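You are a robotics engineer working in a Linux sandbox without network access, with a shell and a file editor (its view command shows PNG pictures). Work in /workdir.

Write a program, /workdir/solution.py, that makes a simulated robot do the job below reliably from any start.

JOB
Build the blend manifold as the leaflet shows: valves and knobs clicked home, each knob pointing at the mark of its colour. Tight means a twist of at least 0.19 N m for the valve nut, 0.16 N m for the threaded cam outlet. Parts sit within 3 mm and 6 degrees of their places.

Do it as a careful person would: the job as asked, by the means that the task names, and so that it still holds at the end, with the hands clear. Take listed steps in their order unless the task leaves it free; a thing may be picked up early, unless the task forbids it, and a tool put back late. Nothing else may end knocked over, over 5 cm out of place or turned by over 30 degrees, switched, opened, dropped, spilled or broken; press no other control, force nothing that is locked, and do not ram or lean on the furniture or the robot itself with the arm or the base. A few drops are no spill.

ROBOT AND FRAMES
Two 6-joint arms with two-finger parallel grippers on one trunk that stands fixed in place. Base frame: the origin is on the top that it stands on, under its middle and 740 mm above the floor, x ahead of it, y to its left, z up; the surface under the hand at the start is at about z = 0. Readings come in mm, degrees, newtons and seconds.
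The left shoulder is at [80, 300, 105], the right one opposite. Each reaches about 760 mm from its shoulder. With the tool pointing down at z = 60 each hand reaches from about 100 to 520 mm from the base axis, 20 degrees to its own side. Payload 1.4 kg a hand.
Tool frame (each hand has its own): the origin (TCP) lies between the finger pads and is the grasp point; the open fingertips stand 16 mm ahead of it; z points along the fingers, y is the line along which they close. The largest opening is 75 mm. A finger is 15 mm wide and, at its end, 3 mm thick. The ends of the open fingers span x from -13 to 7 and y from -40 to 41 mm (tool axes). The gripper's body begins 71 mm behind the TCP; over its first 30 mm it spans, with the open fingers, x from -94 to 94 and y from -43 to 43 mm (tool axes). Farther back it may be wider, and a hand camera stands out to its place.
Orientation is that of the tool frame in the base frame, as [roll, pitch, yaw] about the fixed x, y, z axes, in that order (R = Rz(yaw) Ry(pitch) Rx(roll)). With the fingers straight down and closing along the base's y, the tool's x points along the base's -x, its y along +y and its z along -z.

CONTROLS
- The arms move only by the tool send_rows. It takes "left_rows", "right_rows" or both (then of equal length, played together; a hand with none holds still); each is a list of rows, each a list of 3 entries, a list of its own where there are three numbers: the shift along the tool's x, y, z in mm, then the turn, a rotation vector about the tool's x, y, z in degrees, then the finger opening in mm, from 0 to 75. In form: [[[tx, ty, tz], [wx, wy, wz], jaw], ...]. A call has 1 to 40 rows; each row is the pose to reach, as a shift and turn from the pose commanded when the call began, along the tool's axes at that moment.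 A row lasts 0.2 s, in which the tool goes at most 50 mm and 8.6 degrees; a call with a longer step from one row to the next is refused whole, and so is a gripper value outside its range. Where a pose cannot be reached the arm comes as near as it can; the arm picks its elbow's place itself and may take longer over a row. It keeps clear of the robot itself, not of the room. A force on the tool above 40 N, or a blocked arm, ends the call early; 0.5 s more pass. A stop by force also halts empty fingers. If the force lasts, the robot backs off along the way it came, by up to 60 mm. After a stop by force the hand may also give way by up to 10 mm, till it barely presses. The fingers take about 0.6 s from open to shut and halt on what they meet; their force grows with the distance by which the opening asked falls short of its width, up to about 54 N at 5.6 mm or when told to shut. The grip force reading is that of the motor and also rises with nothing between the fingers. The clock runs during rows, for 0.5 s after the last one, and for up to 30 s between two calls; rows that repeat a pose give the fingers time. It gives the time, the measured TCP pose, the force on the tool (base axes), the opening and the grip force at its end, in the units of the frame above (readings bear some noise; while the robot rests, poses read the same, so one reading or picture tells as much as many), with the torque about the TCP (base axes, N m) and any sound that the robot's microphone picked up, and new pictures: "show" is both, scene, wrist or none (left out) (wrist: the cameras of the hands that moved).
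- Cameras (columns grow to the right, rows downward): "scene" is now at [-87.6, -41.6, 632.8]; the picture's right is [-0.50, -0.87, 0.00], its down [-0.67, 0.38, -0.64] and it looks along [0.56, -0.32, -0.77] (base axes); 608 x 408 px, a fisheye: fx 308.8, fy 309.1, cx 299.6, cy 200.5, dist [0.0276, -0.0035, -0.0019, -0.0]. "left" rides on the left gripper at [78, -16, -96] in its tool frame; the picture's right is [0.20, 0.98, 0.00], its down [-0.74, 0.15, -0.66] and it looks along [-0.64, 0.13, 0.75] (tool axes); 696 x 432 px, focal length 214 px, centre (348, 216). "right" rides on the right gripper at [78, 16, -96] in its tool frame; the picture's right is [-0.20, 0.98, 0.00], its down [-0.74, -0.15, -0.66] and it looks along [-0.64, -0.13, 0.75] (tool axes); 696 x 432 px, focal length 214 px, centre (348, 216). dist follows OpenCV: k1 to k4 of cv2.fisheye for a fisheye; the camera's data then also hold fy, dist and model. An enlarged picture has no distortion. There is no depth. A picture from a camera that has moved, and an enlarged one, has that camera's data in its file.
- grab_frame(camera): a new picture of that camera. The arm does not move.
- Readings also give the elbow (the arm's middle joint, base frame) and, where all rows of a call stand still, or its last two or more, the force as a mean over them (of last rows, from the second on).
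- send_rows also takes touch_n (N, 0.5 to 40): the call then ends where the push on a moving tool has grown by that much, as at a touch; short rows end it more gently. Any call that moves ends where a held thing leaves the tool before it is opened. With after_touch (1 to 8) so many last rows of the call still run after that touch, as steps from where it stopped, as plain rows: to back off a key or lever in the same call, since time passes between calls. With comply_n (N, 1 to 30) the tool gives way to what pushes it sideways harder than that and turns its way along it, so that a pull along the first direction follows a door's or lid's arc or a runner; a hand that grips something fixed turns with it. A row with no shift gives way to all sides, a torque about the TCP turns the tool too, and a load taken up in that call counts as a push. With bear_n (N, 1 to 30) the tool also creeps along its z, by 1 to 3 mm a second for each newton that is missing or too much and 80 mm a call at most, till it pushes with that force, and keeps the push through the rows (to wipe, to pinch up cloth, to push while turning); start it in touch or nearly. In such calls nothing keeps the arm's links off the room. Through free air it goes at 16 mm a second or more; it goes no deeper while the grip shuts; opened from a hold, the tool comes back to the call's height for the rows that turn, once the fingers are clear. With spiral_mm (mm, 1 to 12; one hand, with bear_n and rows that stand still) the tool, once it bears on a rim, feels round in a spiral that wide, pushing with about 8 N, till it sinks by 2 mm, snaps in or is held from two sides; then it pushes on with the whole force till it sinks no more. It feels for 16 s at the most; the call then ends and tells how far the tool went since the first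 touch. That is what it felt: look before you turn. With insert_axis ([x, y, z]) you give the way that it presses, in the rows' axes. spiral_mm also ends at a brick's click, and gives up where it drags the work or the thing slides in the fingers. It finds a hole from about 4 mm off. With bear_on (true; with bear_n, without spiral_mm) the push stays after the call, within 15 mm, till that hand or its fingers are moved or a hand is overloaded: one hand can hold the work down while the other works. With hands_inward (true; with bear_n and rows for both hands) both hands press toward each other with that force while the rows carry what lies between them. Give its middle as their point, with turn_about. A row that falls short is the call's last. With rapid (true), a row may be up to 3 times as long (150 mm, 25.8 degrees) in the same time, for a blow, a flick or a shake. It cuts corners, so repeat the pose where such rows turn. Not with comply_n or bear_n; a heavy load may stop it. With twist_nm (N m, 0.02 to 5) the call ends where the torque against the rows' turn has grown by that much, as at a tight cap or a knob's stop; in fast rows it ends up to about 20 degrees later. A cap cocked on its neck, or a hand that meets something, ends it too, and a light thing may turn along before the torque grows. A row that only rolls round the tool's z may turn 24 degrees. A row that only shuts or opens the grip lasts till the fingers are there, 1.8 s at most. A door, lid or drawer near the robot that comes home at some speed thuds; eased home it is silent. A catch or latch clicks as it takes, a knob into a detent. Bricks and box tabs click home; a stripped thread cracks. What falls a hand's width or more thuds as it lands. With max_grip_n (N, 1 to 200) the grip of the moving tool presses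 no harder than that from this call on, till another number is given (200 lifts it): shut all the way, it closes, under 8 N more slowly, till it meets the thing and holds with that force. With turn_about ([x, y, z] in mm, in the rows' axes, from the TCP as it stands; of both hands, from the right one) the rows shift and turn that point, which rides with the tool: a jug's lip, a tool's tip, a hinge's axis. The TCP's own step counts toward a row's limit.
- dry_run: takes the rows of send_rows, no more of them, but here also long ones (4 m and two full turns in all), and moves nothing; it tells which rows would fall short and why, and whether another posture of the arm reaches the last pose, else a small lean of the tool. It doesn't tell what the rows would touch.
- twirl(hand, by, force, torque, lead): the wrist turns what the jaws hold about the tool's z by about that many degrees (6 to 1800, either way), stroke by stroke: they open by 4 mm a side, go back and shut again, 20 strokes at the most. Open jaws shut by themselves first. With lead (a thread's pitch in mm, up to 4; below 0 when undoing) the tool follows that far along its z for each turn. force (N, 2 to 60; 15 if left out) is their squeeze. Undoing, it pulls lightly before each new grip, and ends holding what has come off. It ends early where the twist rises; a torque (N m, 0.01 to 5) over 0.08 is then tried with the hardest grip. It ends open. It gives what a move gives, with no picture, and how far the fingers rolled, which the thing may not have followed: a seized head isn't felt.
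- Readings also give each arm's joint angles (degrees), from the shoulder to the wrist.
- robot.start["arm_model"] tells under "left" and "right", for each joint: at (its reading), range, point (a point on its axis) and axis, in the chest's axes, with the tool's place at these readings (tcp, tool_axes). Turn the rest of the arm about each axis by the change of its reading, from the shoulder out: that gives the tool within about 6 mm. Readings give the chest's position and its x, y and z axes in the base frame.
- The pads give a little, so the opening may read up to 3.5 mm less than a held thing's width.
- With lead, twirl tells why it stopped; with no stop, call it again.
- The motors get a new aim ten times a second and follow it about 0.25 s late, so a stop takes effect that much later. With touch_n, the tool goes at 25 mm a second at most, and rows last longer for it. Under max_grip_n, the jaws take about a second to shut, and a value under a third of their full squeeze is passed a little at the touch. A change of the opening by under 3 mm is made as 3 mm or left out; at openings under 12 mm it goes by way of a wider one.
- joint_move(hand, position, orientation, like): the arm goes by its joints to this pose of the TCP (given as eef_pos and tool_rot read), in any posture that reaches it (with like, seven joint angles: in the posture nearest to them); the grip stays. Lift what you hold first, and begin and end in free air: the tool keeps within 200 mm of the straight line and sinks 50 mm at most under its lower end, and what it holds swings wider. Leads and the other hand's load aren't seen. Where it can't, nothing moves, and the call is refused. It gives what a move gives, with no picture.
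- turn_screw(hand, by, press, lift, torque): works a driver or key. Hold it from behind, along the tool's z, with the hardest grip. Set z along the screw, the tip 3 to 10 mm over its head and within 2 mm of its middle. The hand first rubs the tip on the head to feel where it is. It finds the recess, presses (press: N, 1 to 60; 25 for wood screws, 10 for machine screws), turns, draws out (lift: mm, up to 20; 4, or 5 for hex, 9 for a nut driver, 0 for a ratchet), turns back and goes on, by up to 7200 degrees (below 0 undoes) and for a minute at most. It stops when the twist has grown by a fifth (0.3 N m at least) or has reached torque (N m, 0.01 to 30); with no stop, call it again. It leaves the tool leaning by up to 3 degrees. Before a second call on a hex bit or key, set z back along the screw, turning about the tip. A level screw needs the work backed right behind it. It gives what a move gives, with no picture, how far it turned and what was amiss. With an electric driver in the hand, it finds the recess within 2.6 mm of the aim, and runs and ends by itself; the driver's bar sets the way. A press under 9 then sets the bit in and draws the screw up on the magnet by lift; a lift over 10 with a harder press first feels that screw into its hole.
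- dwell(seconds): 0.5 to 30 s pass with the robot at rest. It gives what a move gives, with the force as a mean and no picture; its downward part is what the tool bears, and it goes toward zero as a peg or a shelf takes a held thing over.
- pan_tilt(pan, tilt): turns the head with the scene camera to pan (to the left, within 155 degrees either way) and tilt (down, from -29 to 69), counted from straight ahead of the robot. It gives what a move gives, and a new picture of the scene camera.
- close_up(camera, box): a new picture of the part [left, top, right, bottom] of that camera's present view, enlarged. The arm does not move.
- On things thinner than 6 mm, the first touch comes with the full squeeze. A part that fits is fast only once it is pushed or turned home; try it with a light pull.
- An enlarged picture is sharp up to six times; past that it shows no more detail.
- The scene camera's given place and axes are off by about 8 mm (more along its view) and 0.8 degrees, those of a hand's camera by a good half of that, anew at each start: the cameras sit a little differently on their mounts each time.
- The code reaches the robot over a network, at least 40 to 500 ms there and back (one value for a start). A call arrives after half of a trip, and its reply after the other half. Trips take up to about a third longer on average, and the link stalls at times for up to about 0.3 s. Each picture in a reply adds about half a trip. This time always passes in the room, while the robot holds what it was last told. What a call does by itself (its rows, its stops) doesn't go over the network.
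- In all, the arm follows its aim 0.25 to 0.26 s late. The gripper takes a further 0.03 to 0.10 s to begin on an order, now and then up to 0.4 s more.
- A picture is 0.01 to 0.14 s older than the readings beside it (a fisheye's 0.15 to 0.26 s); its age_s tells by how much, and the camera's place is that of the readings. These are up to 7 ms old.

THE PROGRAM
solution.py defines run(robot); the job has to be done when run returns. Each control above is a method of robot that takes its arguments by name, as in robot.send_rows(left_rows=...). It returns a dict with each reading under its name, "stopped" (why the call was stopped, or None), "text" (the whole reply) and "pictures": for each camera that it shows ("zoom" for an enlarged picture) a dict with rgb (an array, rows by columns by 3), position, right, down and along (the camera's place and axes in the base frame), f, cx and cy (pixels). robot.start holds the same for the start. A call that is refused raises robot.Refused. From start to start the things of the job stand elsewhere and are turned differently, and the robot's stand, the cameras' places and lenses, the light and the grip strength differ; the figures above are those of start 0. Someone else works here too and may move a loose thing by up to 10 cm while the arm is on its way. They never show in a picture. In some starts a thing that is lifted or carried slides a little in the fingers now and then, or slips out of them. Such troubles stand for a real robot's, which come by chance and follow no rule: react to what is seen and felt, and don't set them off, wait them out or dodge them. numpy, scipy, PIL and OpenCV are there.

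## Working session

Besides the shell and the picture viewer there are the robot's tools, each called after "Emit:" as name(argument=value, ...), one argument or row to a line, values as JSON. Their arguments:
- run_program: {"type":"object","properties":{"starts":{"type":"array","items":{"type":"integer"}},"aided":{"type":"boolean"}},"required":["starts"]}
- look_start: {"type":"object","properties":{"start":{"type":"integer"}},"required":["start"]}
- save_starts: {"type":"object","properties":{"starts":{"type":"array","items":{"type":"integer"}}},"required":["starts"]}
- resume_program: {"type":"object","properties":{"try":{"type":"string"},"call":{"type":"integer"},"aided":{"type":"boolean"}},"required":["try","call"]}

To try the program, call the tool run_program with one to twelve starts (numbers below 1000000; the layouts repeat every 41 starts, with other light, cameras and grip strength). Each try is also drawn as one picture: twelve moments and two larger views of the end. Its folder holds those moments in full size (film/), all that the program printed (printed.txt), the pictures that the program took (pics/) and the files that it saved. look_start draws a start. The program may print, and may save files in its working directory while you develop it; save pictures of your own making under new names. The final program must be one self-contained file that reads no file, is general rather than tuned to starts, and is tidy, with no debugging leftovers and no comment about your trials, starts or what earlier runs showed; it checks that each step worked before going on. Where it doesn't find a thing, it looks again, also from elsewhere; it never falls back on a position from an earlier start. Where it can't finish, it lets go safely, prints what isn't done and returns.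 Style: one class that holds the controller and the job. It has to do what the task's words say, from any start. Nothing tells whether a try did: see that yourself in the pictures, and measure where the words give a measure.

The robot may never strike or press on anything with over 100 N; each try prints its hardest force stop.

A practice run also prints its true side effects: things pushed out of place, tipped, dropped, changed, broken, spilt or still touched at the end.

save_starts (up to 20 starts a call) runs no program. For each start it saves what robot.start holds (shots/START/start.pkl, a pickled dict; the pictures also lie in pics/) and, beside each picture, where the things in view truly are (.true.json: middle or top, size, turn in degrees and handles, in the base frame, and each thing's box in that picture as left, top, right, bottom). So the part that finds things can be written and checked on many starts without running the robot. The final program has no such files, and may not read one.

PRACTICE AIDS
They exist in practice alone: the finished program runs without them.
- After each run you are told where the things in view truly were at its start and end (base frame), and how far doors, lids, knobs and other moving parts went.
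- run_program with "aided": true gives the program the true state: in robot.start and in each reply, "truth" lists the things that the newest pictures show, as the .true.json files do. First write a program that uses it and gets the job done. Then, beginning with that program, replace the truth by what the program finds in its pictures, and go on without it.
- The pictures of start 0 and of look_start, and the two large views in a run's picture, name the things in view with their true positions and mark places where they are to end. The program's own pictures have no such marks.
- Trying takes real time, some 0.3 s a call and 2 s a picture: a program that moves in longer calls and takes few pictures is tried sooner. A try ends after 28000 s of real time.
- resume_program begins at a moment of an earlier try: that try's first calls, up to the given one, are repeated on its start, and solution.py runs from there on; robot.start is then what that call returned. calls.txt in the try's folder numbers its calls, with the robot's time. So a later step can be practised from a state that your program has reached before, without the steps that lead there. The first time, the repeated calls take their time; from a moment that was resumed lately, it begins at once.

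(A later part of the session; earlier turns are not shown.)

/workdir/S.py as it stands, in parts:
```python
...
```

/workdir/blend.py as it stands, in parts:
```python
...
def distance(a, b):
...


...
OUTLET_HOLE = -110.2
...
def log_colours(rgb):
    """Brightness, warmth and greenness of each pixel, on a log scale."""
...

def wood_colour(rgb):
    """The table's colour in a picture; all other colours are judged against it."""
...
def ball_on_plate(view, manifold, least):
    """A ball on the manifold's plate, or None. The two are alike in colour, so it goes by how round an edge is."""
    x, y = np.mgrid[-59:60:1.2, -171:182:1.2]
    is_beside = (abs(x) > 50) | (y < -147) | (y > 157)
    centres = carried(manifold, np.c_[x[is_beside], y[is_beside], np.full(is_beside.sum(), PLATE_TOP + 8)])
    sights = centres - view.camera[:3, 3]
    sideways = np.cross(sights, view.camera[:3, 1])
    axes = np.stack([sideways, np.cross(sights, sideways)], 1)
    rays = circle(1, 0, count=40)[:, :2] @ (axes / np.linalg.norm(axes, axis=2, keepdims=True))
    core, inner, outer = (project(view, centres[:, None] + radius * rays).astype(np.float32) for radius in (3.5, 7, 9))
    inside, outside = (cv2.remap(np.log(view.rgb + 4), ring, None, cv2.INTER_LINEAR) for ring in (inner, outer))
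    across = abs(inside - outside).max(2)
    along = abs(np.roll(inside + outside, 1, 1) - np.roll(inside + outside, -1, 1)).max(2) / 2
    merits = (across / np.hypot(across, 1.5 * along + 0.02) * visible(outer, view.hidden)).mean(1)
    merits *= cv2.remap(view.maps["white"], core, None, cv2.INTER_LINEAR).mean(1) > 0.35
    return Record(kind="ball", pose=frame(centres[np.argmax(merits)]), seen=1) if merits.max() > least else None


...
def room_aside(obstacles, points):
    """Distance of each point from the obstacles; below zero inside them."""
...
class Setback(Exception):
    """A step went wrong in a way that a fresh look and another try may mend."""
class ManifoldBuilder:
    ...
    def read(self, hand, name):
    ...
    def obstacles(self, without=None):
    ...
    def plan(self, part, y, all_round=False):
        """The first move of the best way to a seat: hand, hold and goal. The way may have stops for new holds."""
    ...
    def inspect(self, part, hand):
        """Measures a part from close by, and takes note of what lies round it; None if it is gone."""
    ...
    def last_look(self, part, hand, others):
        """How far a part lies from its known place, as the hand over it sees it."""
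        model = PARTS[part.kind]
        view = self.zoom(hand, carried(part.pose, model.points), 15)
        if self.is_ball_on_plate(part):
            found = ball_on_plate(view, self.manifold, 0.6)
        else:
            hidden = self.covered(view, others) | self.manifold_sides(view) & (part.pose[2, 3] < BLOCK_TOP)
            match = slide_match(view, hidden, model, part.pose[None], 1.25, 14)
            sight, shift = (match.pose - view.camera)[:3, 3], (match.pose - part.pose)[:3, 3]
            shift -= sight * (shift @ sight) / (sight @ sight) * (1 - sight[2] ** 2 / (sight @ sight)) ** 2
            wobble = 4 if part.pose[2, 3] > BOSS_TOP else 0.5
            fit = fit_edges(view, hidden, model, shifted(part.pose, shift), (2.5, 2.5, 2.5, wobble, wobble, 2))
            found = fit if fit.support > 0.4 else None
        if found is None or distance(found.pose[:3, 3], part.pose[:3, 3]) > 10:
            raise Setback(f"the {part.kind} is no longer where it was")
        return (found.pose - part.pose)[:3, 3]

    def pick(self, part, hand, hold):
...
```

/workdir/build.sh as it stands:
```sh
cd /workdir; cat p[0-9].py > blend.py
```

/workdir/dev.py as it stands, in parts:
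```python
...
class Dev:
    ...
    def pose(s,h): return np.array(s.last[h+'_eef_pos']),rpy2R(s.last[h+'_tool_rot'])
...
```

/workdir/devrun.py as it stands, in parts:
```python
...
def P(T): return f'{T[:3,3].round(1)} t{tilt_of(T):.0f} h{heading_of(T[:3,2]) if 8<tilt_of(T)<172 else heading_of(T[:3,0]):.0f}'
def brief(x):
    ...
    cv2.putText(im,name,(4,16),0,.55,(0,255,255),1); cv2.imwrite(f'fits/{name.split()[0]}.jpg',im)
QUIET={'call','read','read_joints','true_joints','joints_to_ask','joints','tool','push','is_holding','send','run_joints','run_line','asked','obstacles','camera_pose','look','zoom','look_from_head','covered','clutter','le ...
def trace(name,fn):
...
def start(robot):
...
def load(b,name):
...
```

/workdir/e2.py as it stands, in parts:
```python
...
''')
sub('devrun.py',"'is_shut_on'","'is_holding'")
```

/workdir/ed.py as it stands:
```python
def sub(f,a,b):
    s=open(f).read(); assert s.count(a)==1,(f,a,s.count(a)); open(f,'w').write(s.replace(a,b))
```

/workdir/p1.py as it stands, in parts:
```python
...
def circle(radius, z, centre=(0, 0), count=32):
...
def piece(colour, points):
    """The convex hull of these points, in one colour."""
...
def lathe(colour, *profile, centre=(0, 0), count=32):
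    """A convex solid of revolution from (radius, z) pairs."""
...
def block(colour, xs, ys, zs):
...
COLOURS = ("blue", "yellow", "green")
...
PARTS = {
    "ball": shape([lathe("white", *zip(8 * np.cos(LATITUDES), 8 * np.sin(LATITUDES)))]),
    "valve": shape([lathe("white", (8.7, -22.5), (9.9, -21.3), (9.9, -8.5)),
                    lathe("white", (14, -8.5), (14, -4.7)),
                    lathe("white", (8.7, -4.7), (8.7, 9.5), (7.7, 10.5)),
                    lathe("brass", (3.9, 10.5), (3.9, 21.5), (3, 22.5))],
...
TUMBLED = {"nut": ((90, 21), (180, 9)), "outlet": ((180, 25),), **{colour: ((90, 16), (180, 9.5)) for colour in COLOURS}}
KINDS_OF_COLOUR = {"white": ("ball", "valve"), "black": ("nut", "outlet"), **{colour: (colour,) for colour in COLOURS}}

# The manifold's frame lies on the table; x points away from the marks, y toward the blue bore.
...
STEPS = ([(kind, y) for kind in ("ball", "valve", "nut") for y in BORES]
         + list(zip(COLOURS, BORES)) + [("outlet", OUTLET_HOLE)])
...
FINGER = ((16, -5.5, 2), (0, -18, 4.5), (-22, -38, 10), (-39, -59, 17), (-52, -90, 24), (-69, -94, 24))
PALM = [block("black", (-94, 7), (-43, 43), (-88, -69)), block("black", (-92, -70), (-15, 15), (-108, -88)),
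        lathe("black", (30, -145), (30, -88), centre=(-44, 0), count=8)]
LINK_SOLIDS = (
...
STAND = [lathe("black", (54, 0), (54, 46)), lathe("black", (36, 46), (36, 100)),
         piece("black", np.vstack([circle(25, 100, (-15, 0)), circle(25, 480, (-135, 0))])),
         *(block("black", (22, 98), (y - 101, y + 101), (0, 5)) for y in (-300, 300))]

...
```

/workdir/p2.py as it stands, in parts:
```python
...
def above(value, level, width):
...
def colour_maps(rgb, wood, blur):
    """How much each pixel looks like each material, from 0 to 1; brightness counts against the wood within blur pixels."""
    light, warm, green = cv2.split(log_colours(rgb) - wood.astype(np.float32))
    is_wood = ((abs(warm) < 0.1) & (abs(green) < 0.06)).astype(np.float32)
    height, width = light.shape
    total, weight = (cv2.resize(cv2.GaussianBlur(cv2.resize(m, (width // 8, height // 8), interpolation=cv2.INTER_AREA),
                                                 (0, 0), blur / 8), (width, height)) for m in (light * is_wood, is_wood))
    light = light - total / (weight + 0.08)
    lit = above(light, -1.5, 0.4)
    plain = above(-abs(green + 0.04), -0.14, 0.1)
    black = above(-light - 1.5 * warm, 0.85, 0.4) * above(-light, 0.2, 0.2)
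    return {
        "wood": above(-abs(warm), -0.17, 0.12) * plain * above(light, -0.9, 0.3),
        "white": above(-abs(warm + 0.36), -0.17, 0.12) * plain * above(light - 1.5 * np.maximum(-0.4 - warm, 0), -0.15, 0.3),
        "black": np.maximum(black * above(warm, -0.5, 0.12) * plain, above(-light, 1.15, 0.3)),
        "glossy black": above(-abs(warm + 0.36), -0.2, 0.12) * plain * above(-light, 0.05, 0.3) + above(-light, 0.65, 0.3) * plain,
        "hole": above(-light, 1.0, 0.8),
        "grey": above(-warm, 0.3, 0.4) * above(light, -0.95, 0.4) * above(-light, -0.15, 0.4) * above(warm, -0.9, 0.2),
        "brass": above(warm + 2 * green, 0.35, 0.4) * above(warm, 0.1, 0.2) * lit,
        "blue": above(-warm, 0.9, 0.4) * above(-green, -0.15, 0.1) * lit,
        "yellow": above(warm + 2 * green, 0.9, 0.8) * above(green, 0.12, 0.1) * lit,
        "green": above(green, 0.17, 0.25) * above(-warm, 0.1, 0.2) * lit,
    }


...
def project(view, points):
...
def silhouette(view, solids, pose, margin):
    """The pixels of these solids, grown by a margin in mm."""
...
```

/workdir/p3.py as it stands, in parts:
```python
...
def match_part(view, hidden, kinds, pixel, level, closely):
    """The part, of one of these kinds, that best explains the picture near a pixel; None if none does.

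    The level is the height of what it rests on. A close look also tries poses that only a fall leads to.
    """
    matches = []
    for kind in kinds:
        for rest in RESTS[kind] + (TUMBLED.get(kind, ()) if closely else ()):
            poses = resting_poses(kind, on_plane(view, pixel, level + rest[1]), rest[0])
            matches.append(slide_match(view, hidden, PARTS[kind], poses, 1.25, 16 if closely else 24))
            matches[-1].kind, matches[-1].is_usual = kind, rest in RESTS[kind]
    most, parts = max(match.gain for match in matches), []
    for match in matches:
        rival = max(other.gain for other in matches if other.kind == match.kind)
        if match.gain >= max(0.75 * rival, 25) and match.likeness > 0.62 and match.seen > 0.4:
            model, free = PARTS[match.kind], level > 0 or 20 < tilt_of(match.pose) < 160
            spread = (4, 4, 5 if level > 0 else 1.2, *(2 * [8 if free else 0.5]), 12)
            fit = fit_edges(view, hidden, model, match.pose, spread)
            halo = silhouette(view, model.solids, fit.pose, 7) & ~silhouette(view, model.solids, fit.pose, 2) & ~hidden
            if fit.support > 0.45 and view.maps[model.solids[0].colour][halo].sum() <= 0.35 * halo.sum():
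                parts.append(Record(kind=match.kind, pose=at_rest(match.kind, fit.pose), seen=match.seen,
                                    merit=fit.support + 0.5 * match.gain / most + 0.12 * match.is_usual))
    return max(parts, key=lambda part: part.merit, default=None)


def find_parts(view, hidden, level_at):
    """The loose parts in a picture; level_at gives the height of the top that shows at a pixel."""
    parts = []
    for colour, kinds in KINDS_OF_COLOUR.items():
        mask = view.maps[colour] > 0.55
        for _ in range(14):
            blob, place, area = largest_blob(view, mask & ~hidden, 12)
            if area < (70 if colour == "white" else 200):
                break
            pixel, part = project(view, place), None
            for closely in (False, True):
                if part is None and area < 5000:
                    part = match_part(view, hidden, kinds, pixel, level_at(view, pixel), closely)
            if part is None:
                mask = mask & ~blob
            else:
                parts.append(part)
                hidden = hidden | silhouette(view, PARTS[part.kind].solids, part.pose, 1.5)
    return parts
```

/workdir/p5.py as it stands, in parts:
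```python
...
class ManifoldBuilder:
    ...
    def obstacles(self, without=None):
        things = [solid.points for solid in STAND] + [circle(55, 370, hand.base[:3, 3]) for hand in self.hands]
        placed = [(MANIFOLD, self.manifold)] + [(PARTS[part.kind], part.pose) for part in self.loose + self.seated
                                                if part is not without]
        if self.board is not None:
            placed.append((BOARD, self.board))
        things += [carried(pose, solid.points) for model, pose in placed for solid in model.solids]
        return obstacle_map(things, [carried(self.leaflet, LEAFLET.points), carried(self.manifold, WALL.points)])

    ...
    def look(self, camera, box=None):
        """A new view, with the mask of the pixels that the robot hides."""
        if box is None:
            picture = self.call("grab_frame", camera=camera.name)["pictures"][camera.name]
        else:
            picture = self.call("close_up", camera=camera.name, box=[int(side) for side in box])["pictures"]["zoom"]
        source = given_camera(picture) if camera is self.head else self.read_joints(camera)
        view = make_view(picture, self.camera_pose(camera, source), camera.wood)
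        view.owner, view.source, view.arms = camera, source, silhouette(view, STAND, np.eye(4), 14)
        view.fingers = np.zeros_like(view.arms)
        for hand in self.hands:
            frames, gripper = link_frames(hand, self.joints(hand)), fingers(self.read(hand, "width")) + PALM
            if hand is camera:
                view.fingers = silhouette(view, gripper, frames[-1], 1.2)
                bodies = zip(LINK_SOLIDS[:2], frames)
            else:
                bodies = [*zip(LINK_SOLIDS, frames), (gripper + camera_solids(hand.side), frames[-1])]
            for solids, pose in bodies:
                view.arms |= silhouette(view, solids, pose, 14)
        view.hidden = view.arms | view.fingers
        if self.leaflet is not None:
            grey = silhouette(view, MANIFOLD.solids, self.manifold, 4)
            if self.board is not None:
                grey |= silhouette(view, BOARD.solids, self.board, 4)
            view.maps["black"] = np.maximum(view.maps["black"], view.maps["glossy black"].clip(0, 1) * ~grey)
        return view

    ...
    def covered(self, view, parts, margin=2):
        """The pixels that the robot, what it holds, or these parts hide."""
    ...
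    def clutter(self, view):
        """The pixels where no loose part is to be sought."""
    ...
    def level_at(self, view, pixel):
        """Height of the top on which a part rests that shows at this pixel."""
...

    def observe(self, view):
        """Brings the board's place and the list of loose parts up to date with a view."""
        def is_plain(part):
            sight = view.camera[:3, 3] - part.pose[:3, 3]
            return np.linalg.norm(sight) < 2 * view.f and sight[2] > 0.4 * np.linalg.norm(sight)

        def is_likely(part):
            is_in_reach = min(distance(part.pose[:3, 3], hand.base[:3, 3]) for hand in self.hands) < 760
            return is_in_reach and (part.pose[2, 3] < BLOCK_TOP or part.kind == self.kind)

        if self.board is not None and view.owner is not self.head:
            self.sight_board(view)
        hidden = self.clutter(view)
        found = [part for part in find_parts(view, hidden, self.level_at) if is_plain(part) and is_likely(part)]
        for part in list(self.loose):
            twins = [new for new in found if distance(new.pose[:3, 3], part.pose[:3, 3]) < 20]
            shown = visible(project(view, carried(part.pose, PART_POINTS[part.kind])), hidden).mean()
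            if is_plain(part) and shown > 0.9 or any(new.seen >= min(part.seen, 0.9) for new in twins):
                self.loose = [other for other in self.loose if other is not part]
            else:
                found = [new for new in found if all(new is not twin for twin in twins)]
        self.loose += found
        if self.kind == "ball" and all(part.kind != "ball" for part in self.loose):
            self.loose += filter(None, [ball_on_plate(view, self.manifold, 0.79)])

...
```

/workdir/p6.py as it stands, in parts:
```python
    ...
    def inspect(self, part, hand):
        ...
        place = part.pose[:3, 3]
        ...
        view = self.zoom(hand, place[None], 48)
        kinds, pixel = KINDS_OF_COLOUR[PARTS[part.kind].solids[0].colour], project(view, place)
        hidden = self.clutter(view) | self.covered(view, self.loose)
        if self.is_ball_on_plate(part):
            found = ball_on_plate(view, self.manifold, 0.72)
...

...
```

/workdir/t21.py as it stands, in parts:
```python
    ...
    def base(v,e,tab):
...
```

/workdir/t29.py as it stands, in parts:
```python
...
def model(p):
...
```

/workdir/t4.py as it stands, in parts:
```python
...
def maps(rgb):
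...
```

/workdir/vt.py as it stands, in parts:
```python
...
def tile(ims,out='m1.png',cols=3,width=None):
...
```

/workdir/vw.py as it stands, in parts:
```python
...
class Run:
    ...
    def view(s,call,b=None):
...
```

View /workdir/m1.png

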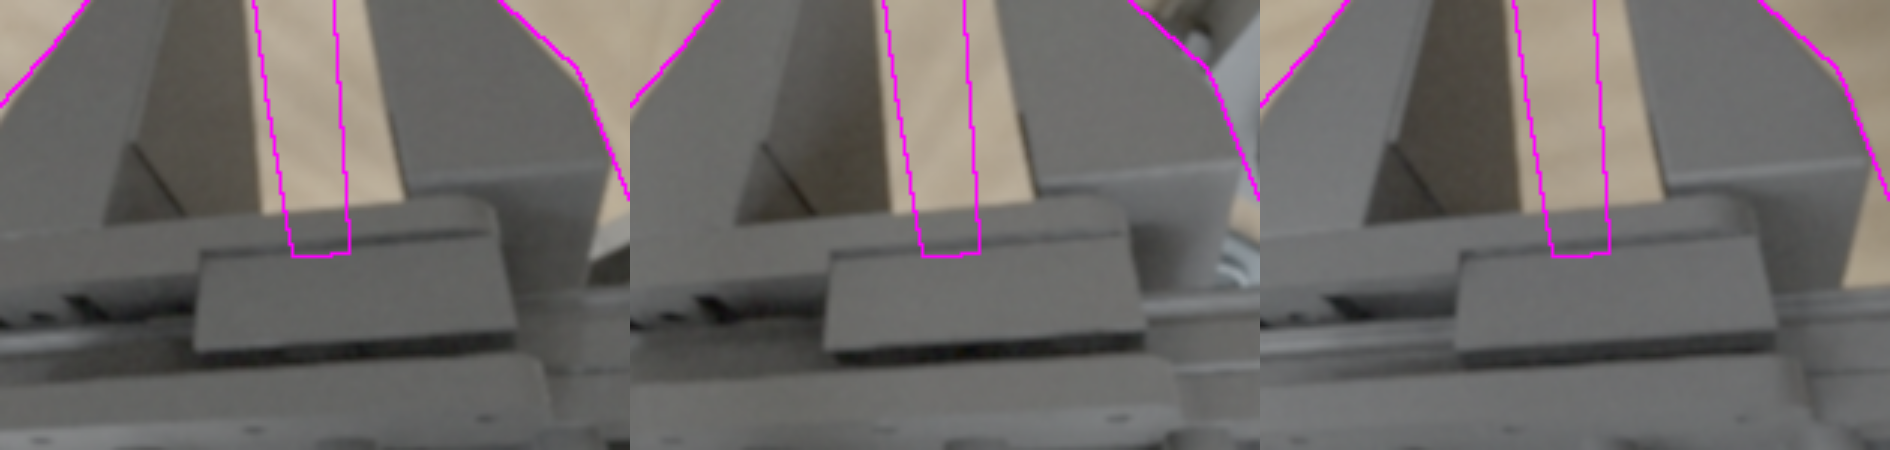

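```bash
cd /workdir && python - <<'E'
from ed import sub
sub('p2.py','''"glossy black": above(-abs(warm + 0.36), -0.2, 0.12) * plain * above(-light, 0.05, 0.3) + above(-light, 0.65, 0.3) * plain,''',
'''"glossy black": plain * (above(-abs(warm + 0.36), -0.2, 0.12) * above(-light, 0.05, 0.3)
                                 + above(-light - 4 * warm.clip(0), 0.65, 0.3)),''')
sub('p1.py','''PALM = [block("black", (-94, 7), (-43, 43), (-88, -69)), block("black", (-92, -70), (-15, 15), (-108, -88)),
        lathe("black", (30, -145), (30, -88), centre=(-44, 0), count=8)]''','''PALM = [block("black", (-94, 7), (-43, 43), (-88, -69)), block("black", (0, 7), (-30, 30), (-69, -61)),
        block("black", (-92, -70), (-15, 15), (-108, -88)),
        lathe("black", (30, -145), (30, -88), centre=(-44, 0), count=8)]''')
sub('p1.py','''         piece("black", np.vstack([circle(25, 100, (-15, 0)), circle(25, 480, (-135, 0))])),
         *(block("black", (22, 98), (y - 101, y + 101), (0, 5)) for y in (-300, 300))]''','''         piece("black", np.vstack([circle(25, 100, (-15, 0)), circle(25, 480, (-135, 0))]))]
FOOT_PLATES = [block("black", (22, 98), (y - 101, y + 101), (0, 5)) for y in (-300, 300)]''')
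sub('p1.py','''KINDS_OF_COLOUR = {"white": ("ball", "valve"), "black": ("nut", "outlet"), **{colour: (colour,) for colour in COLOURS}}
''','''COLOUR_OF = {kind: model.solids[0].colour for kind, model in PARTS.items()}
''')
sub('p5.py','''        things = [solid.points for solid in STAND] + [circle(55, 370, hand.base[:3, 3]) for hand in self.hands]
''','''        things = [solid.points for solid in STAND + FOOT_PLATES]
        things += [circle(55, 370, hand.base[:3, 3]) for hand in self.hands]
''')
sub('p5.py','''        view.owner, view.source, view.arms = camera, source, silhouette(view, STAND, np.eye(4), 14)
''','''        view.owner, view.source = camera, source
        view.arms = silhouette(view, STAND, np.eye(4), 14) | silhouette(view, FOOT_PLATES, np.eye(4), 5)
''')
sub('p3.py','''def find_parts(view, hidden, level_at):
    """The loose parts in a picture; level_at gives the height of the top that shows at a pixel."""
    parts = []
    for colour, kinds in KINDS_OF_COLOUR.items():
        mask = view.maps[colour] > 0.55
''','''def find_parts(view, hidden, kinds, level_at):
    """The loose parts of these kinds in a picture; level_at gives the height of the top that shows at a pixel."""
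    parts = []
    for colour in dict.fromkeys(COLOUR_OF[kind] for kind in kinds):
        alike, mask = [kind for kind in kinds if COLOUR_OF[kind] == colour], view.maps[colour] > 0.55
''')
sub('p3.py','part = match_part(view, hidden, kinds, pixel, level_at(view, pixel), closely)','part = match_part(view, hidden, alike, pixel, level_at(view, pixel), closely)')
sub('p3.py','view.maps[model.solids[0].colour][halo].sum()','view.maps[COLOUR_OF[match.kind]][halo].sum()')
sub('p5.py','''        found = [part for part in find_parts(view, hidden, self.level_at) if is_plain(part) and is_likely(part)]
''','''        found = find_parts(view, hidden, self.kinds_left(), self.level_at)
        found = [part for part in found if is_plain(part) and is_likely(part)]
''')
sub('p5.py','''    def observe(self, view):''','''    def kinds_left(self):
        return list(dict.fromkeys(kind for kind, _ in STEPS[len(self.seated):]))

    def observe(self, view):''')
sub('p6.py','''        kinds, pixel = KINDS_OF_COLOUR[PARTS[part.kind].solids[0].colour], project(view, place)
        hidden = self.clutter(view) | self.covered(view, self.loose)
''','''        kinds = [kind for kind in self.kinds_left() if COLOUR_OF[kind] == COLOUR_OF[part.kind]]
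        hidden, pixel = self.clutter(view) | self.covered(view, self.loose), project(view, place)
''')
sub('devrun.py',"QUIET={'call',","QUIET={'kinds_left','is_ball_on_plate','call',")
E
grep -n "KINDS_OF_COLOUR" p*.py; sh build.sh; cat resume.txt; sh L.sh 044_start19 150 165 170 | cut -c1-170
```

```text
043_start14 841
 157 plan {ball [301.5 76.1 18. ] t0 h0} -37.50 
 157 -> {hand=right hold=[0. 0. 13.] t180 h0 stage=None cost=1.92} 
 157 inspect {ball [301.5 76.1 18. ] t0 h0} right 
 158 . r 19 [206.7 -475.4 203.6] t15 r2 F [0.0,-0.5,0.7] Tz 0.0 w 75.1 
 159 . r 21 [337.9 108.4 103.8] t27 r53 F [-3.3,-2.9,-0.7] Tz 0.0 w 75.1 
 160 fit 0160_54 other sight_board s0.80 n 291 [286.4 195.7 -0.8] t1 h1 d [1.9 -3.2 -0.8] [0.1 -0.6 -0.1] 
 160 fit 0160_55 ball match_part s0.17 n 7 [735.2 -549.2 7.1] t0 h-0 d [-2.9 0.4 -0.9] [-0. -0. -0.] 
 160 fit 0160_56 valve match_part s0.32 n 21 [734.1 -540.4 14.2] t92 h13 d [1. 0.2 0.2] [1.8 1.6 0.1] 
 160 fit 0160_57 valve match_part s0.23 n 19 [724.1 -531.9 11.6] t112 h16 d [-1.2 -1.3 0.1] [-1.3 2.2 -0.2] 
 160 fit 0160_58 valve match_part s0.21 n 14 [721.4 -555.8 16.1] t72 h-119 d [-0.3 -0.5 0.1] [-1.1 0.3 0.4] 
 161 is_ball_on_plate {ball [301.5 76.1 18. ] t0 h0} 
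 161 -> True 
 161 -> {ball [304. 68.9 18. ] t0 h0} 
 161 plan {ball [304. 68.9 18. ] t0 h0} -37.50 
 161 -> {hand=right hold=[0. 0. 13.] t180 h0 stage=None cost=1.32} 
 162 . r 16 [304.2 66.4 65.9] t12 r-31 F [2.5,3.5,0.3] Tz 0.0 w 34.4 
 162 last_look {ball [304. 68.9 18. ] t0 h0} right [{valve [454.8 200.1 13.7] t92 h-75} {nut [161.4 -486.6 9.6] t0 h0} {yellow [243.3 -318.6 9.2] t0 h-178} {nut [413.5 -2
 163 is_ball_on_plate {ball [304. 68.9 18. ] t0 h0} 
 163 -> True 
 163 SETBACK the ball is no longer where it was 
 163 Setback: the ball is no longer where it was. 
 163 recover 
 164 . r 3 [304. 66. 65.5] t12 r-31 F [2.6,1.8,0.3] Tz -0.06 w 34.4 
 165 . r 4 [302.8 65.3 100.5] t12 r-31 F [-0.8,-2.1,-1.4] Tz 0.04 w 34.4 
 165 examine ball -37.50 
```

Emit:
resume_program(
  try="043_start14",
  call=841,
)

```text
start 14: the program ran to its end; ended at 1982 s after 135 calls; force stops 0; side effects: none; picture: runs/048_start14/film.png
truly, at the start (base frame, mm): check ball middle [452.0, -99.0, 8.0], turned -172.0 degrees; check ball middle [336.0, 217.0, 8.0], turned 74.0 degrees; check ball middle [424.0, -57.0, 8.0], turned -62.0 degrees; metering valve middle [234.0, 250.0, 12.0], turned -81.0 degrees; valve nut middle [170.0, -241.0, 9.0], turned -150.0 degrees; blue knob middle [428.0, -567.0, 10.0], turned -42.0 degrees; metering valve middle [364.0, 149.0, 11.0], turned 88.0 degrees; valve nut middle [251.0, -468.0, 9.0], turned 17.0 degrees; yellow knob middle [411.0, -332.0, 10.0], turned -112.0 degrees; metering valve middle [450.0, 83.0, 12.0], turned -94.0 degrees; valve nut middle [212.0, -364.0, 9.0], turned 56.0 degrees; green knob middle [410.0, -464.0, 10.0], turned -37.0 degrees; threaded cam outlet middle [373.0, -56.0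, 14.0], turned -4.0 degrees; leaflet middle [607.0, -278.0, 133.0], turned -92.0 degrees; manifold parts board middle [238.0, 86.0, 9.0], turned -93.0 degrees
truly, at the end (base frame, mm): metering valve middle [300.0, -242.0, 70.0], turned 52.0 degrees; valve nut middle [300.0, -167.0, 60.0], turned 35.0 degrees; blue knob middle [295.0, -92.0, 90.0], turned -90.0 degrees; valve nut middle [300.0, -92.0, 60.0], turned -110.0 degrees; yellow knob middle [295.0, -167.0, 90.0], turned -90.0 degrees; metering valve middle [300.0, -167.0, 70.0], turned 156.0 degrees; valve nut middle [300.0, -242.0, 60.0], turned 19.0 degrees; green knob middle [295.0, -242.0, 90.0], turned -90.0 degrees; threaded cam outlet middle [300.0, -315.0, 59.0], turned -99.0 degrees
```

```bash
cd /workdir && python S.py 048 | cut -c1-300; grep " pick \|set_down\|SETBACK\|drag\| insert" runs/048_start14/log.txt | cut -c1-150; cat > t62.py <<'E'
from vw import *
import blend,inspect
R=Run('044_start19'); ims=[]
src=inspect.getsource(ball_on_plate).replace('    return Record(kind="ball"','    return centres,merits\n    return Record(kind="ball"'); d=dict(vars(blend)); exec(src,d)
for c in [c for c in sorted(R.pics) if 159<c<185]:
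    b,h,v=R.view(c); im=(np.clip((v.rgb/255.)**.9,0,1)*255).astype(np.uint8)[:,:,::-1].copy(); C,M=d['ball_on_plate'](v,b.manifold,0); i=M.argmax()
    print(c,C[i],M[i].round(2))
    if M[i]>.5:
        cv2.circle(im,tuple(project(v,C[i]).astype(int).tolist()),3,(0,0,255),-1); cv2.putText(im,f'{c} {M[i]:.2f}',(4,20),0,.7,(0,255,255),2); ims.append(cv2.resize(im,(696,432)))
from vt import tile
tile(ims,cols=3,width=1800)
E
python t62.py
```

```text
048_start14 |12@841 set_d DONE real 244@974
 864      pick {kind=outlet pose=[ 204.4 -357.4   12.8] t96 h-30} right [ 9. -0. 13.] t90 h-180
 872      set_down [ 130. -640.   14.] t96 h180
 883      pick {kind=outlet pose=[ 131.6 -639.5   12. ] t97 h180} right [-7.6 -0.  17.4] t130 h-0
 891      insert -110.20
160 [304.   68.9  18. ] 0.92
161 [304.   68.9  18. ] 0.89
163 [301.6  70.1  18. ] 0.61
167 [ 359.  -164.6   18. ] 0.47
168 [ 358.4 -105.8   18. ] 0.48
172 [301.5  76.1  18. ] 0.85
174 [305.2  72.5  18. ] 0.85
176 [ 254.3 -261.6   18. ] 0.64
178 [302.8  67.7  18. ] 0.86
180 [ 257.9 -265.1   18. ] 0.71
182 [ 260.3 -265.1   18. ] 0.7
184 [ 351.5 -264.3   18. ] 0.58
```

View /workdir/m1.png

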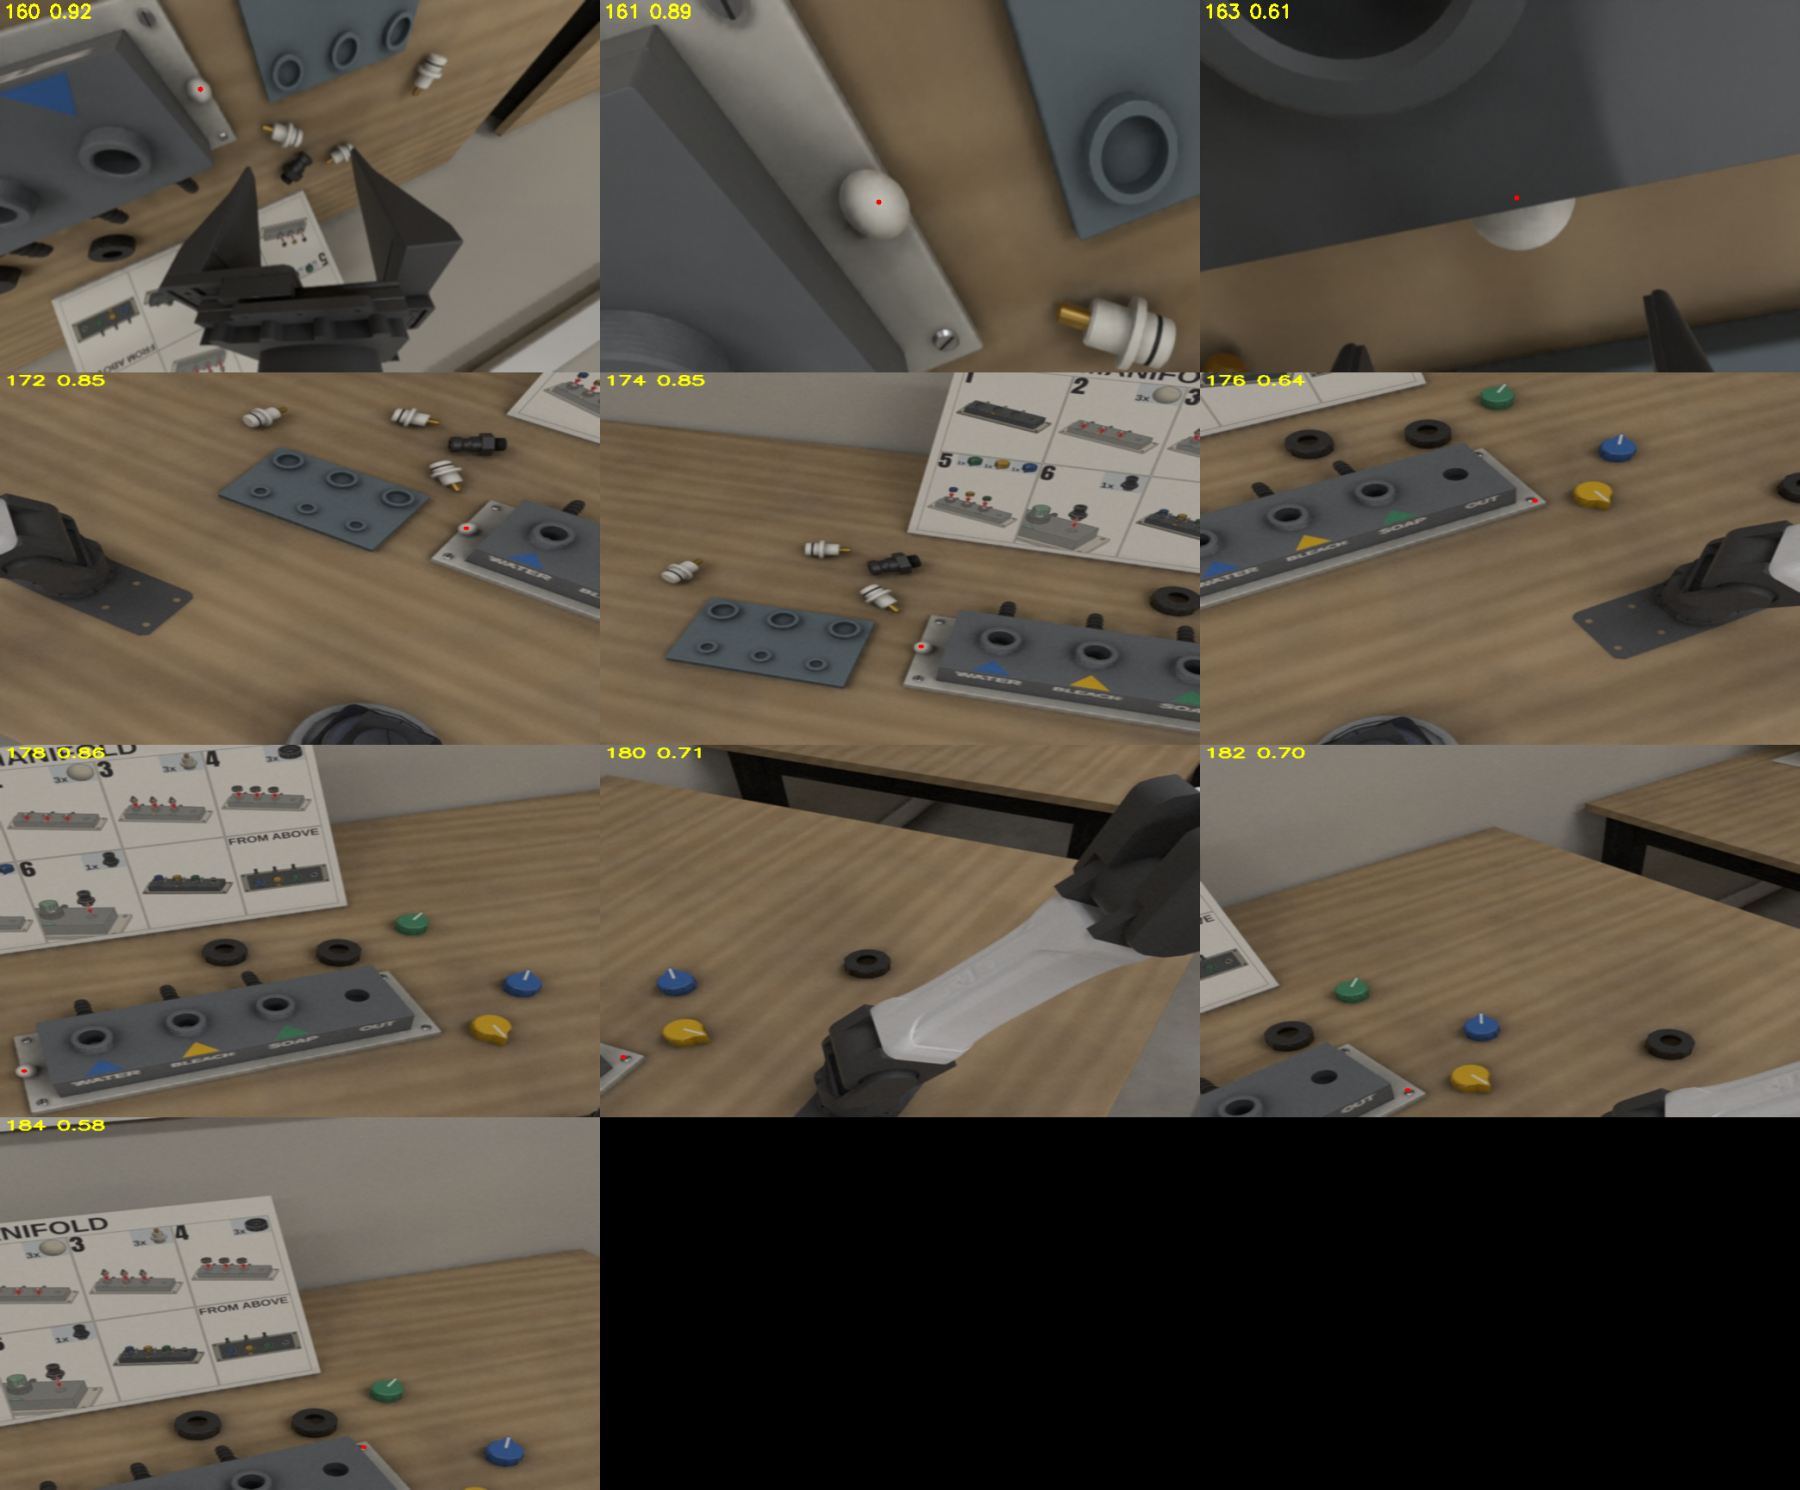

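```bash
cd /workdir && python - <<'E'
from ed import sub
sub('p6.py','''        """How far a part lies from its known place, as the hand over it sees it."""''','''        """How far a part lies from its known place, as the hand over it sees it; zero if the view is blocked."""''')
sub('p6.py','''        if found is None or distance(found.pose[:3, 3], part.pose[:3, 3]) > 10:
            raise Setback(f"the {part.kind} is no longer where it was")
        return (found.pose - part.pose)[:3, 3]
''','''        if found is not None and distance(found.pose[:3, 3], part.pose[:3, 3]) < 10:
            return (found.pose - part.pose)[:3, 3]
        beam = np.linspace(part.pose[:3, 3], view.camera[:3, 3], 40)[5:]
        if room_aside(self.obstacles(without=part), beam).min() > 2:
            raise Setback(f"the {part.kind} is no longer where it was")
        return np.zeros(3)
''')
E
sh build.sh; cat t22.py | head -30; cat > t62.py <<'E'
from vw import *
import blend
R=Run('043_start14')
for c in [c for c in sorted(R.pics) if 846<c<862 or 1028<c<1035 or 1076<c<1082]:
    b,h,v=R.view(c); b.kind='outlet'
    F=find_parts(v,b.clutter(v),b.kinds_left(),b.level_at); print(c,[(p.kind,P(p.pose),round(p.merit,2)) for p in F])
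    if F and c>1000:
        pix=project(v,F[0].pose[:3,3]); p=match_part(v,b.clutter(v),['outlet'],pix,0,True); print('   closely',p and (P(p.pose),round(p.merit,2))); last=p or F[0]
b.loose=[last]; b.setbacks=0
part=last
for i in range(5):
    m=b.plan(part,OUTLET_HOLE); print(brief(m))
    if m is None or m.stage is None: break
    part=Record(kind='outlet',pose=m.stage,seen=1); b.loose=[part]
E
python t62.py
```

```text
import os; os.environ["OPENBLAS_NUM_THREADS"]="1"
import sys,time,pickle,glob,copy
from t13 import truth
from devrun import *
S=pickle.load(open(glob.glob('runs/040_start2/state_0_*.pkl')[0],'rb'))
K={'check ball':'ball','metering valve':'valve','valve nut':'nut','threaded cam outlet':'outlet','blue knob':'blue','yellow knob':'yellow','green knob':'green'}
def fake(n):
    b=ManifoldBuilder.__new__(ManifoldBuilder); vars(b).update(S); b.loose=[]; b.seated=[]; b.board=None; b.random=np.random.default_rng(n); b.kind=None
    for h in b.hands: h.mishaps=[]
    for t in truth(n):
        c=t['centre']
        if t['name']=='leaflet': b.leaflet=posed((*c[:2],0),t['yaw']+90)@frame((-96.5,0,0)); b.manifold=b.leaflet@frame((-185,0,0))
        elif 'board' in t['name']: b.board=posed((*c[:2],0),t['yaw']+90)
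        elif t['name'] in K:
            k=K[t['name']]; b.loose.append(Record(kind=k,pose=posed(c,t['yaw']-90 if k in COLOURS else t['yaw'],0 if k=='ball' else t['tilt']),seen=1))
    b.table=prism('wood',carried(b.manifold,[(x,y,0) for x in(-420,400) for y in(-750,750)])[:,:2],(0,))
    return b
def route(b,p,y):
    s=f'{p.kind[:3]}{tilt_of(p.pose):.0f}:'
    for i in range(5):
        try: m=b.plan(p,y)
        except Setback: return s+'NOSEAT'
        if m is None: return s+'NONE'+str(p.pose[:2,3].round())
        lean=np.degrees(np.arctan2(-m.hold[0,2],-m.hold[2,2]))
        s+=f'{m.hand.name[0].upper()}{lean:.0f}'+(f'({m.cost:.0f})' if i==0 else '')
        if m.stage is None: break
        p.pose=m.stage; s+=f'>{tilt_of(p.pose):.0f}>'
    return s
if __name__=='__main__':
  for n in map(int,sys.argv[1:]):
848 [('outlet', '[169.4 -27.8  25. ] t0 h0', np.float64(1.1))]
850 []
852 [('outlet', '[168.6 -28.2  25.3] t180 h180', np.float64(1.21))]
854 []
856 []
858 []
860 []
1031 [('outlet', '[168.9 -26.6  24.8] t0 h0', np.float64(1.12))]
   closely ('[168.5 -27.1  24.9] t180 h180', np.float64(1.21))
1032 [('outlet', '[168.8 -27.4  24.5] t180 h180', np.float64(1.25))]
   closely ('[168.8 -27.4  24.5] t180 h180', np.float64(1.24))
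1034 [('outlet', '[167.3 -27.7  25.9] t180 h180', np.float64(1.22))]
   closely ('[167.3 -27.7  25.9] t180 h180', np.float64(1.21))
1077 [('outlet', '[168.9 -28.6  24.5] t180 h180', np.float64(1.16))]
   closely ('[168.9 -28.6  24.5] t180 h180', np.float64(1.11))
1078 [('outlet', '[168.9 -28.5  24.6] t180 h180', np.float64(1.2))]
   closely ('[169.  -28.5  24.6] t180 h180', np.float64(1.2))
1081 [('outlet', '[169.  -27.1  25.2] t0 h0', np.float64(0.96))]
   closely ('[167.5 -26.9  25.4] t180 h180', np.float64(1.32))
{hand=left hold=[-4.5 -0.  17.8] t38 h-180 stage=[400. 100.  14.] t96 h-90 cost=15.58}
{hand=right hold=[-7.6 -0.  17.4] t130 h-0 stage=None cost=5.81}
```

```bash
cd /workdir && for r in 040 041 042 043; do grep -h "Setback:" runs/${r}_*/log.txt | sed 's/^ *[0-9]* *//' ; done | sort | uniq -c | sort -rn; grep -c "left the tool" runs/04[0-3]*/log.txt | grep -v ":0"; cat stub_job.txt; cat S.py
```

```text
      9 blend.Setback: a step has failed again and again
      7 Setback: there is no way to take the valve to its seat.
      6 Setback: the valve slipped in the fingers.
      6 Setback: the fingers did not shut on the outlet.
      5 Setback: there is no way to take the ball to its seat.
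      5 Setback: there is no clear way.
      5 Setback: the valve is no longer where it was.
      4 Setback: there is no way to take the outlet to its seat.
      4 Setback: the valve does not go onto its seat.
      4 Setback: the hand does not get to its place.
      4 Setback: no valve is to be seen.
      4 Setback: no ball is to be seen.
      3 Setback: the nut is no longer where it was.
      2 Setback: the green is no longer where it was.
      1 Setback: the valve does not sit right.
      1 Setback: the outlet slipped in the fingers.
      1 Setback: the outlet is no longer where it was.
      1 Setback: the fingers met something on the way to the valve.
      1 Setback: the fingers did not shut on the valve.
      1 Setback: the fingers did not shut on the ball.
      1 Setback: no outlet is to be seen.
runs/040_start1/log.txt:2
runs/040_start15/log.txt:1
runs/041_start8/log.txt:1
runs/043_start14/log.txt:2
runs/043_start21/log.txt:1
import os; os.environ["OPENBLAS_NUM_THREADS"]="1"
import sys; sys.path.insert(0,'/workdir')
from devrun import *
def run(robot): blend.ATTEMPTS=4; job(robot,13)
import sys,glob,re
for d in sorted(glob.glob(f'runs/{sys.argv[1]}*'),key=lambda d:int(d.split('start')[1])):
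    out=[]; L=open(d+'/log.txt').read().split('\n')
    for i,l in enumerate(L):
        w=l.split()
        if len(w)<2: continue
        if w[1]=='===' and w[2]=='STEP': out.append(f'|{w[3]}@{w[0]}')
        elif w[1]=='===': out.append(' '.join(w[2:5])+'@'+w[0]+(' '+[x for x in L[i:] if re.match(r'\S*(Error|Setback)',x)][-1][:90] if w[2]=='FAILED' else ''))
        elif w[1]=='Setback:': out.append(f'\n      [{w[0]} {" ".join(w[2:])[:60]}]')
        elif w[1] in('shove','set_down','press_from_above','put_away'): out.append(w[1][:5])
    print(d[5:],' '.join(out))grep: runs/042_*/log.txt: No such file or directory
```

Emit:
save_starts(
  starts=[4100,4101,8202,8203,12304,12305,41006,41007,82008,82009,123010,123011,410012,410013,820014,820015,902016,902017,984018,984019],
)

```text
shots/4100: start.pkl, pics/000_scene.true.json, pics/000_right.true.json, pics/000_left.true.json
shots/4101: start.pkl, pics/000_scene.true.json, pics/000_right.true.json, pics/000_left.true.json
shots/8202: start.pkl, pics/000_scene.true.json, pics/000_right.true.json, pics/000_left.true.json
shots/8203: start.pkl, pics/000_scene.true.json, pics/000_right.true.json, pics/000_left.true.json
shots/12304: start.pkl, pics/000_scene.true.json, pics/000_right.true.json, pics/000_left.true.json
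shots/12305: start.pkl, pics/000_scene.true.json, pics/000_right.true.json, pics/000_left.true.json
shots/41006: start.pkl, pics/000_scene.true.json, pics/000_right.true.json, pics/000_left.true.json
shots/41007: start.pkl, pics/000_scene.true.json, pics/000_right.true.json, pics/000_left.true.json
shots/82008: start.pkl, pics/000_scene.true.json, pics/000_right.true.json, pics/000_left.true.json
shots/82009: start.pkl, pics/000_scene.true.json, pics/000_right.true.json, pics/000_left.true.json
shots/123010: start.pkl, pics/000_scene.true.json, pics/000_right.true.json, pics/000_left.true.json
shots/123011: start.pkl, pics/000_scene.true.json, pics/000_right.true.json, pics/000_left.true.json
shots/410012: start.pkl, pics/000_scene.true.json, pics/000_right.true.json, pics/000_left.true.json
shots/410013: start.pkl, pics/000_scene.true.json, pics/000_right.true.json, pics/000_left.true.json
shots/820014: start.pkl, pics/000_scene.true.json, pics/000_right.true.json, pics/000_left.true.json
shots/820015: start.pkl, pics/000_scene.true.json, pics/000_right.true.json, pics/000_left.true.json
shots/902016: start.pkl, pics/000_scene.true.json, pics/000_right.true.json, pics/000_left.true.json
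shots/902017: start.pkl, pics/000_scene.true.json, pics/000_right.true.json, pics/000_left.true.json
shots/984018: start.pkl, pics/000_scene.true.json, pics/000_right.true.json, pics/000_left.true.json
shots/984019: start.pkl, pics/000_scene.true.json, pics/000_right.true.json, pics/000_left.true.json
```

```bash
cd /workdir && python - <<'E'
import glob,pickle,numpy as np,cv2
from blend import *
np.set_printoptions(precision=2,suppress=True,linewidth=200)
W=[]
for f in sorted(glob.glob('shots/*/start.pkl'),key=lambda f:int(f.split('/')[1])):
    s=pickle.load(open(f,'rb')); n=int(f.split('/')[1])
    for c,p in s['pictures'].items():
        px=log_colours(cv2.blur(p['rgb'].astype(np.float32),(3,3)))[::3,::3].reshape(-1,3); l,w,g=px.T
        k=((w>.28)&(w<.9)&(g>0)&(g<.16)&(l>3.8)).mean(); wd=wood_colour(p['rgb']); W.append((n,c,k,*(wd if wd is not None else [np.nan]*3)))
A=np.array([w[2:] for w in W]); print(len(W),sorted({w[0]%41 for w in W})); print(np.nanpercentile(A,[0,2,10,50,90,98,100],axis=0))
for w in W:
    if w[2]<.2 or w[4]<.36 or w[4]>.75 or w[5]<.03 or w[5]>.13: print(w[:2],np.array(w[2:]))
E
grep -h "examine" -A0 runs/043*/log.txt | grep "fit.*\(blue\|yellow\|green\) examine" | sed 's/.* s\([0-9.]*\) n.*\] t\([0-9]*\) h\(-\?[0-9]*\) .*/\1:\3/' | tr '\n' ' '
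```

```text
150 [0, 1, 2, 3, 4, 5, 6, 7, 8, 9, 10, 11, 12, 13, 14, 15, 16, 17, 18, 19, 20, 21, 22, 23, 24, 25, 26, 27, 28, 29]
[[0.3  4.32 0.38 0.04]
 [0.32 4.42 0.41 0.05]
 [0.39 4.51 0.46 0.05]
 [0.46 4.65 0.54 0.07]
 [0.63 4.81 0.62 0.09]
 [0.77 4.93 0.66 0.1 ]
 [0.82 4.95 0.69 0.1 ]]
0.98:-179 0.98:-179 0.93:-180 0.93:-180 0.98:180 0.98:180 0.98:180 0.98:180 0.93:-180 0.95:-180 0.96:180 0.97:180 0.97:180 0.96:180 0.95:180 0.96:180 0.96:-180 0.96:-180 0.98:180 0.98:180 0.82:180 0.82:180 0.97:180 0.97:180 0.93:-180 0.94:-180 0.96:-179 0.98:-179 0.99:180 0.99:180 0.96:180 0.96:180 0.96:180 0.96:180 0.92:180 0.92:180 0.98:180 0.97:180 0.94:-180 0.94:-180 0.96:180 0.96:180 0.97:180 0.96:180 0.91:179 0.91:179 0.96:-180 0.96:-180 0.97:179 0.97:179 0.83:-180 0.82:-179 0.97:180 0.99:180 0.98:180 0.98:180 0.92:179 0.92:179 0.91:179 0.91:179 0.93:180 0.93:180 0.95:180 0.95:180 0.94:-180 0.94:-180 
```

```bash
cd /workdir && python - <<'E'
import glob,re,numpy as np,collections
D=collections.defaultdict(list)
for f in glob.glob('runs/04[1-8]*/log.txt'):
    L=open(f).read().split('\n')
    for i,l in enumerate(L):
        if re.match(r' *\d+ +examine ',l):
            for m in L[i+1:i+25]:
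                if (r:=re.match(r' *\d+ {5}-> \{kind=(\w+) pose=\[(.*?)\] t(\d+)',m)): D[r[1]].append(float(r[2].split()[2])); break
                if re.match(r' *\d+ {1,4}\w',m): break
for k,v in D.items(): print(k,np.sort(v).round(1).tolist() if k!='ball' else len(v))
E
awk 'length>125 {print FILENAME": "FNR": "length}' p[0-9].py; python -m pyflakes blend.py 2>&1 | head; python - <<'E'
import ast,re
s=open('/workdir/blend.py').read(); t=ast.parse(s)
names=[n.name for n in ast.walk(t) if isinstance(n,(ast.FunctionDef,ast.ClassDef))]+[x.id for n in t.body if isinstance(n,ast.Assign) for y in n.targets for x in ast.walk(y) if isinstance(x,ast.Name)]
print([n for n in names if len(re.findall(r'\b'+n+r'\b',s))<2])
E
```

```text
ball 68
valve [69.4, 69.4, 69.6, 69.6, 69.7, 69.7, 69.7, 69.7, 69.7, 69.7, 69.7, 69.8, 69.8, 69.8, 69.8, 69.8, 69.8, 69.8, 69.8, 69.9, 69.9, 69.9, 69.9, 69.9, 70.0, 70.0, 70.0, 70.0, 70.0, 70.1, 70.1, 70.1, 70.1, 70.1, 70.1, 70.2, 70.2, 70.2, 70.2, 70.2, 70.2, 70.2, 70.3, 70.3, 70.3, 70.3, 70.4, 70.4, 70.4, 70.4, 70.6, 70.7, 70.7, 70.8, 70.8, 70.9, 71.0, 71.0, 71.1, 71.2, 71.5, 71.5, 71.9]
nut [59.7, 59.8, 59.9, 60.0, 60.0, 60.0, 60.0, 60.0, 60.0, 60.0, 60.0, 60.1, 60.1, 60.1, 60.1, 60.1, 60.1, 60.1, 60.2, 60.2, 60.2, 60.2, 60.2, 60.2, 60.2, 60.2, 60.2, 60.2, 60.2, 60.2, 60.2, 60.2, 60.3, 60.3, 60.3, 60.3, 60.3, 60.3, 60.3, 60.3, 60.3, 60.3, 60.3, 60.3, 60.4, 60.4, 60.4, 60.4, 60.4, 60.4, 60.4, 60.4, 60.4, 60.4, 60.5, 60.5, 60.5, 60.5, 60.5, 60.6, 60.7, 60.7, 60.8, 64.0, 65.8, 66.0, 66.0, 66.1, 66.1, 66.1, 66.1, 66.1, 66.1, 66.1, 66.2, 66.2, 66.2, 66.2, 66.2, 66.2, 66.2, 66.2, 66.2, 66.2, 66.2, 66.2, 66.2, 66.2, 66.2, 66.2, 66.3, 66.3, 66.3, 66.3, 66.3, 66.3, 66.3, 66.3, 66.3, 66.3, 66.3, 66.3, 66.3, 66.4, 66.4, 66.4, 66.4, 66.4, 66.4, 66.4, 66.4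, 66.4, 66.4, 66.4, 66.4, 66.4, 66.4, 66.5, 66.5, 66.5, 66.5, 66.5, 66.5, 66.6, 66.6, 66.8]
blue [89.9, 89.9, 90.0, 90.0, 90.0, 90.0, 90.0, 90.1, 90.1, 90.1, 90.1, 90.1, 90.2, 90.2, 90.2, 90.2, 90.2, 90.2, 90.3, 90.5, 90.7]
yellow [89.8, 90.0, 90.1, 90.1, 90.1, 90.1, 90.1, 90.1, 90.2, 90.2, 90.3, 90.3, 90.3, 90.3, 90.3, 90.4, 90.4, 90.4, 90.4, 90.5]
green [89.4, 89.7, 89.7, 89.7, 89.8, 89.8, 89.8, 89.9, 89.9, 90.0, 90.0, 90.0, 90.0, 90.1, 90.1, 90.1, 90.2, 90.2, 90.3, 90.4]
outlet [57.9, 58.0, 58.1, 58.1, 58.4, 58.4, 58.4, 58.5, 58.6, 58.6, 58.6, 58.6, 58.7, 58.7, 58.7, 58.7, 58.7, 58.9, 58.9, 59.3, 61.9, 63.5, 63.8, 63.8, 63.8, 63.9, 63.9, 63.9, 64.0, 64.0, 64.0, 64.1, 64.1, 64.2, 64.3, 64.4, 64.4, 64.5, 64.7, 64.7]
p1.py: 166: 131
p1.py: 178: 130
p2.py: 54: 130
p2.py: 164: 134
p4.py: 125: 132
p5.py: 277: 127
p6.py: 127: 134
python3.13: No module named pyflakes
['__init__']
```

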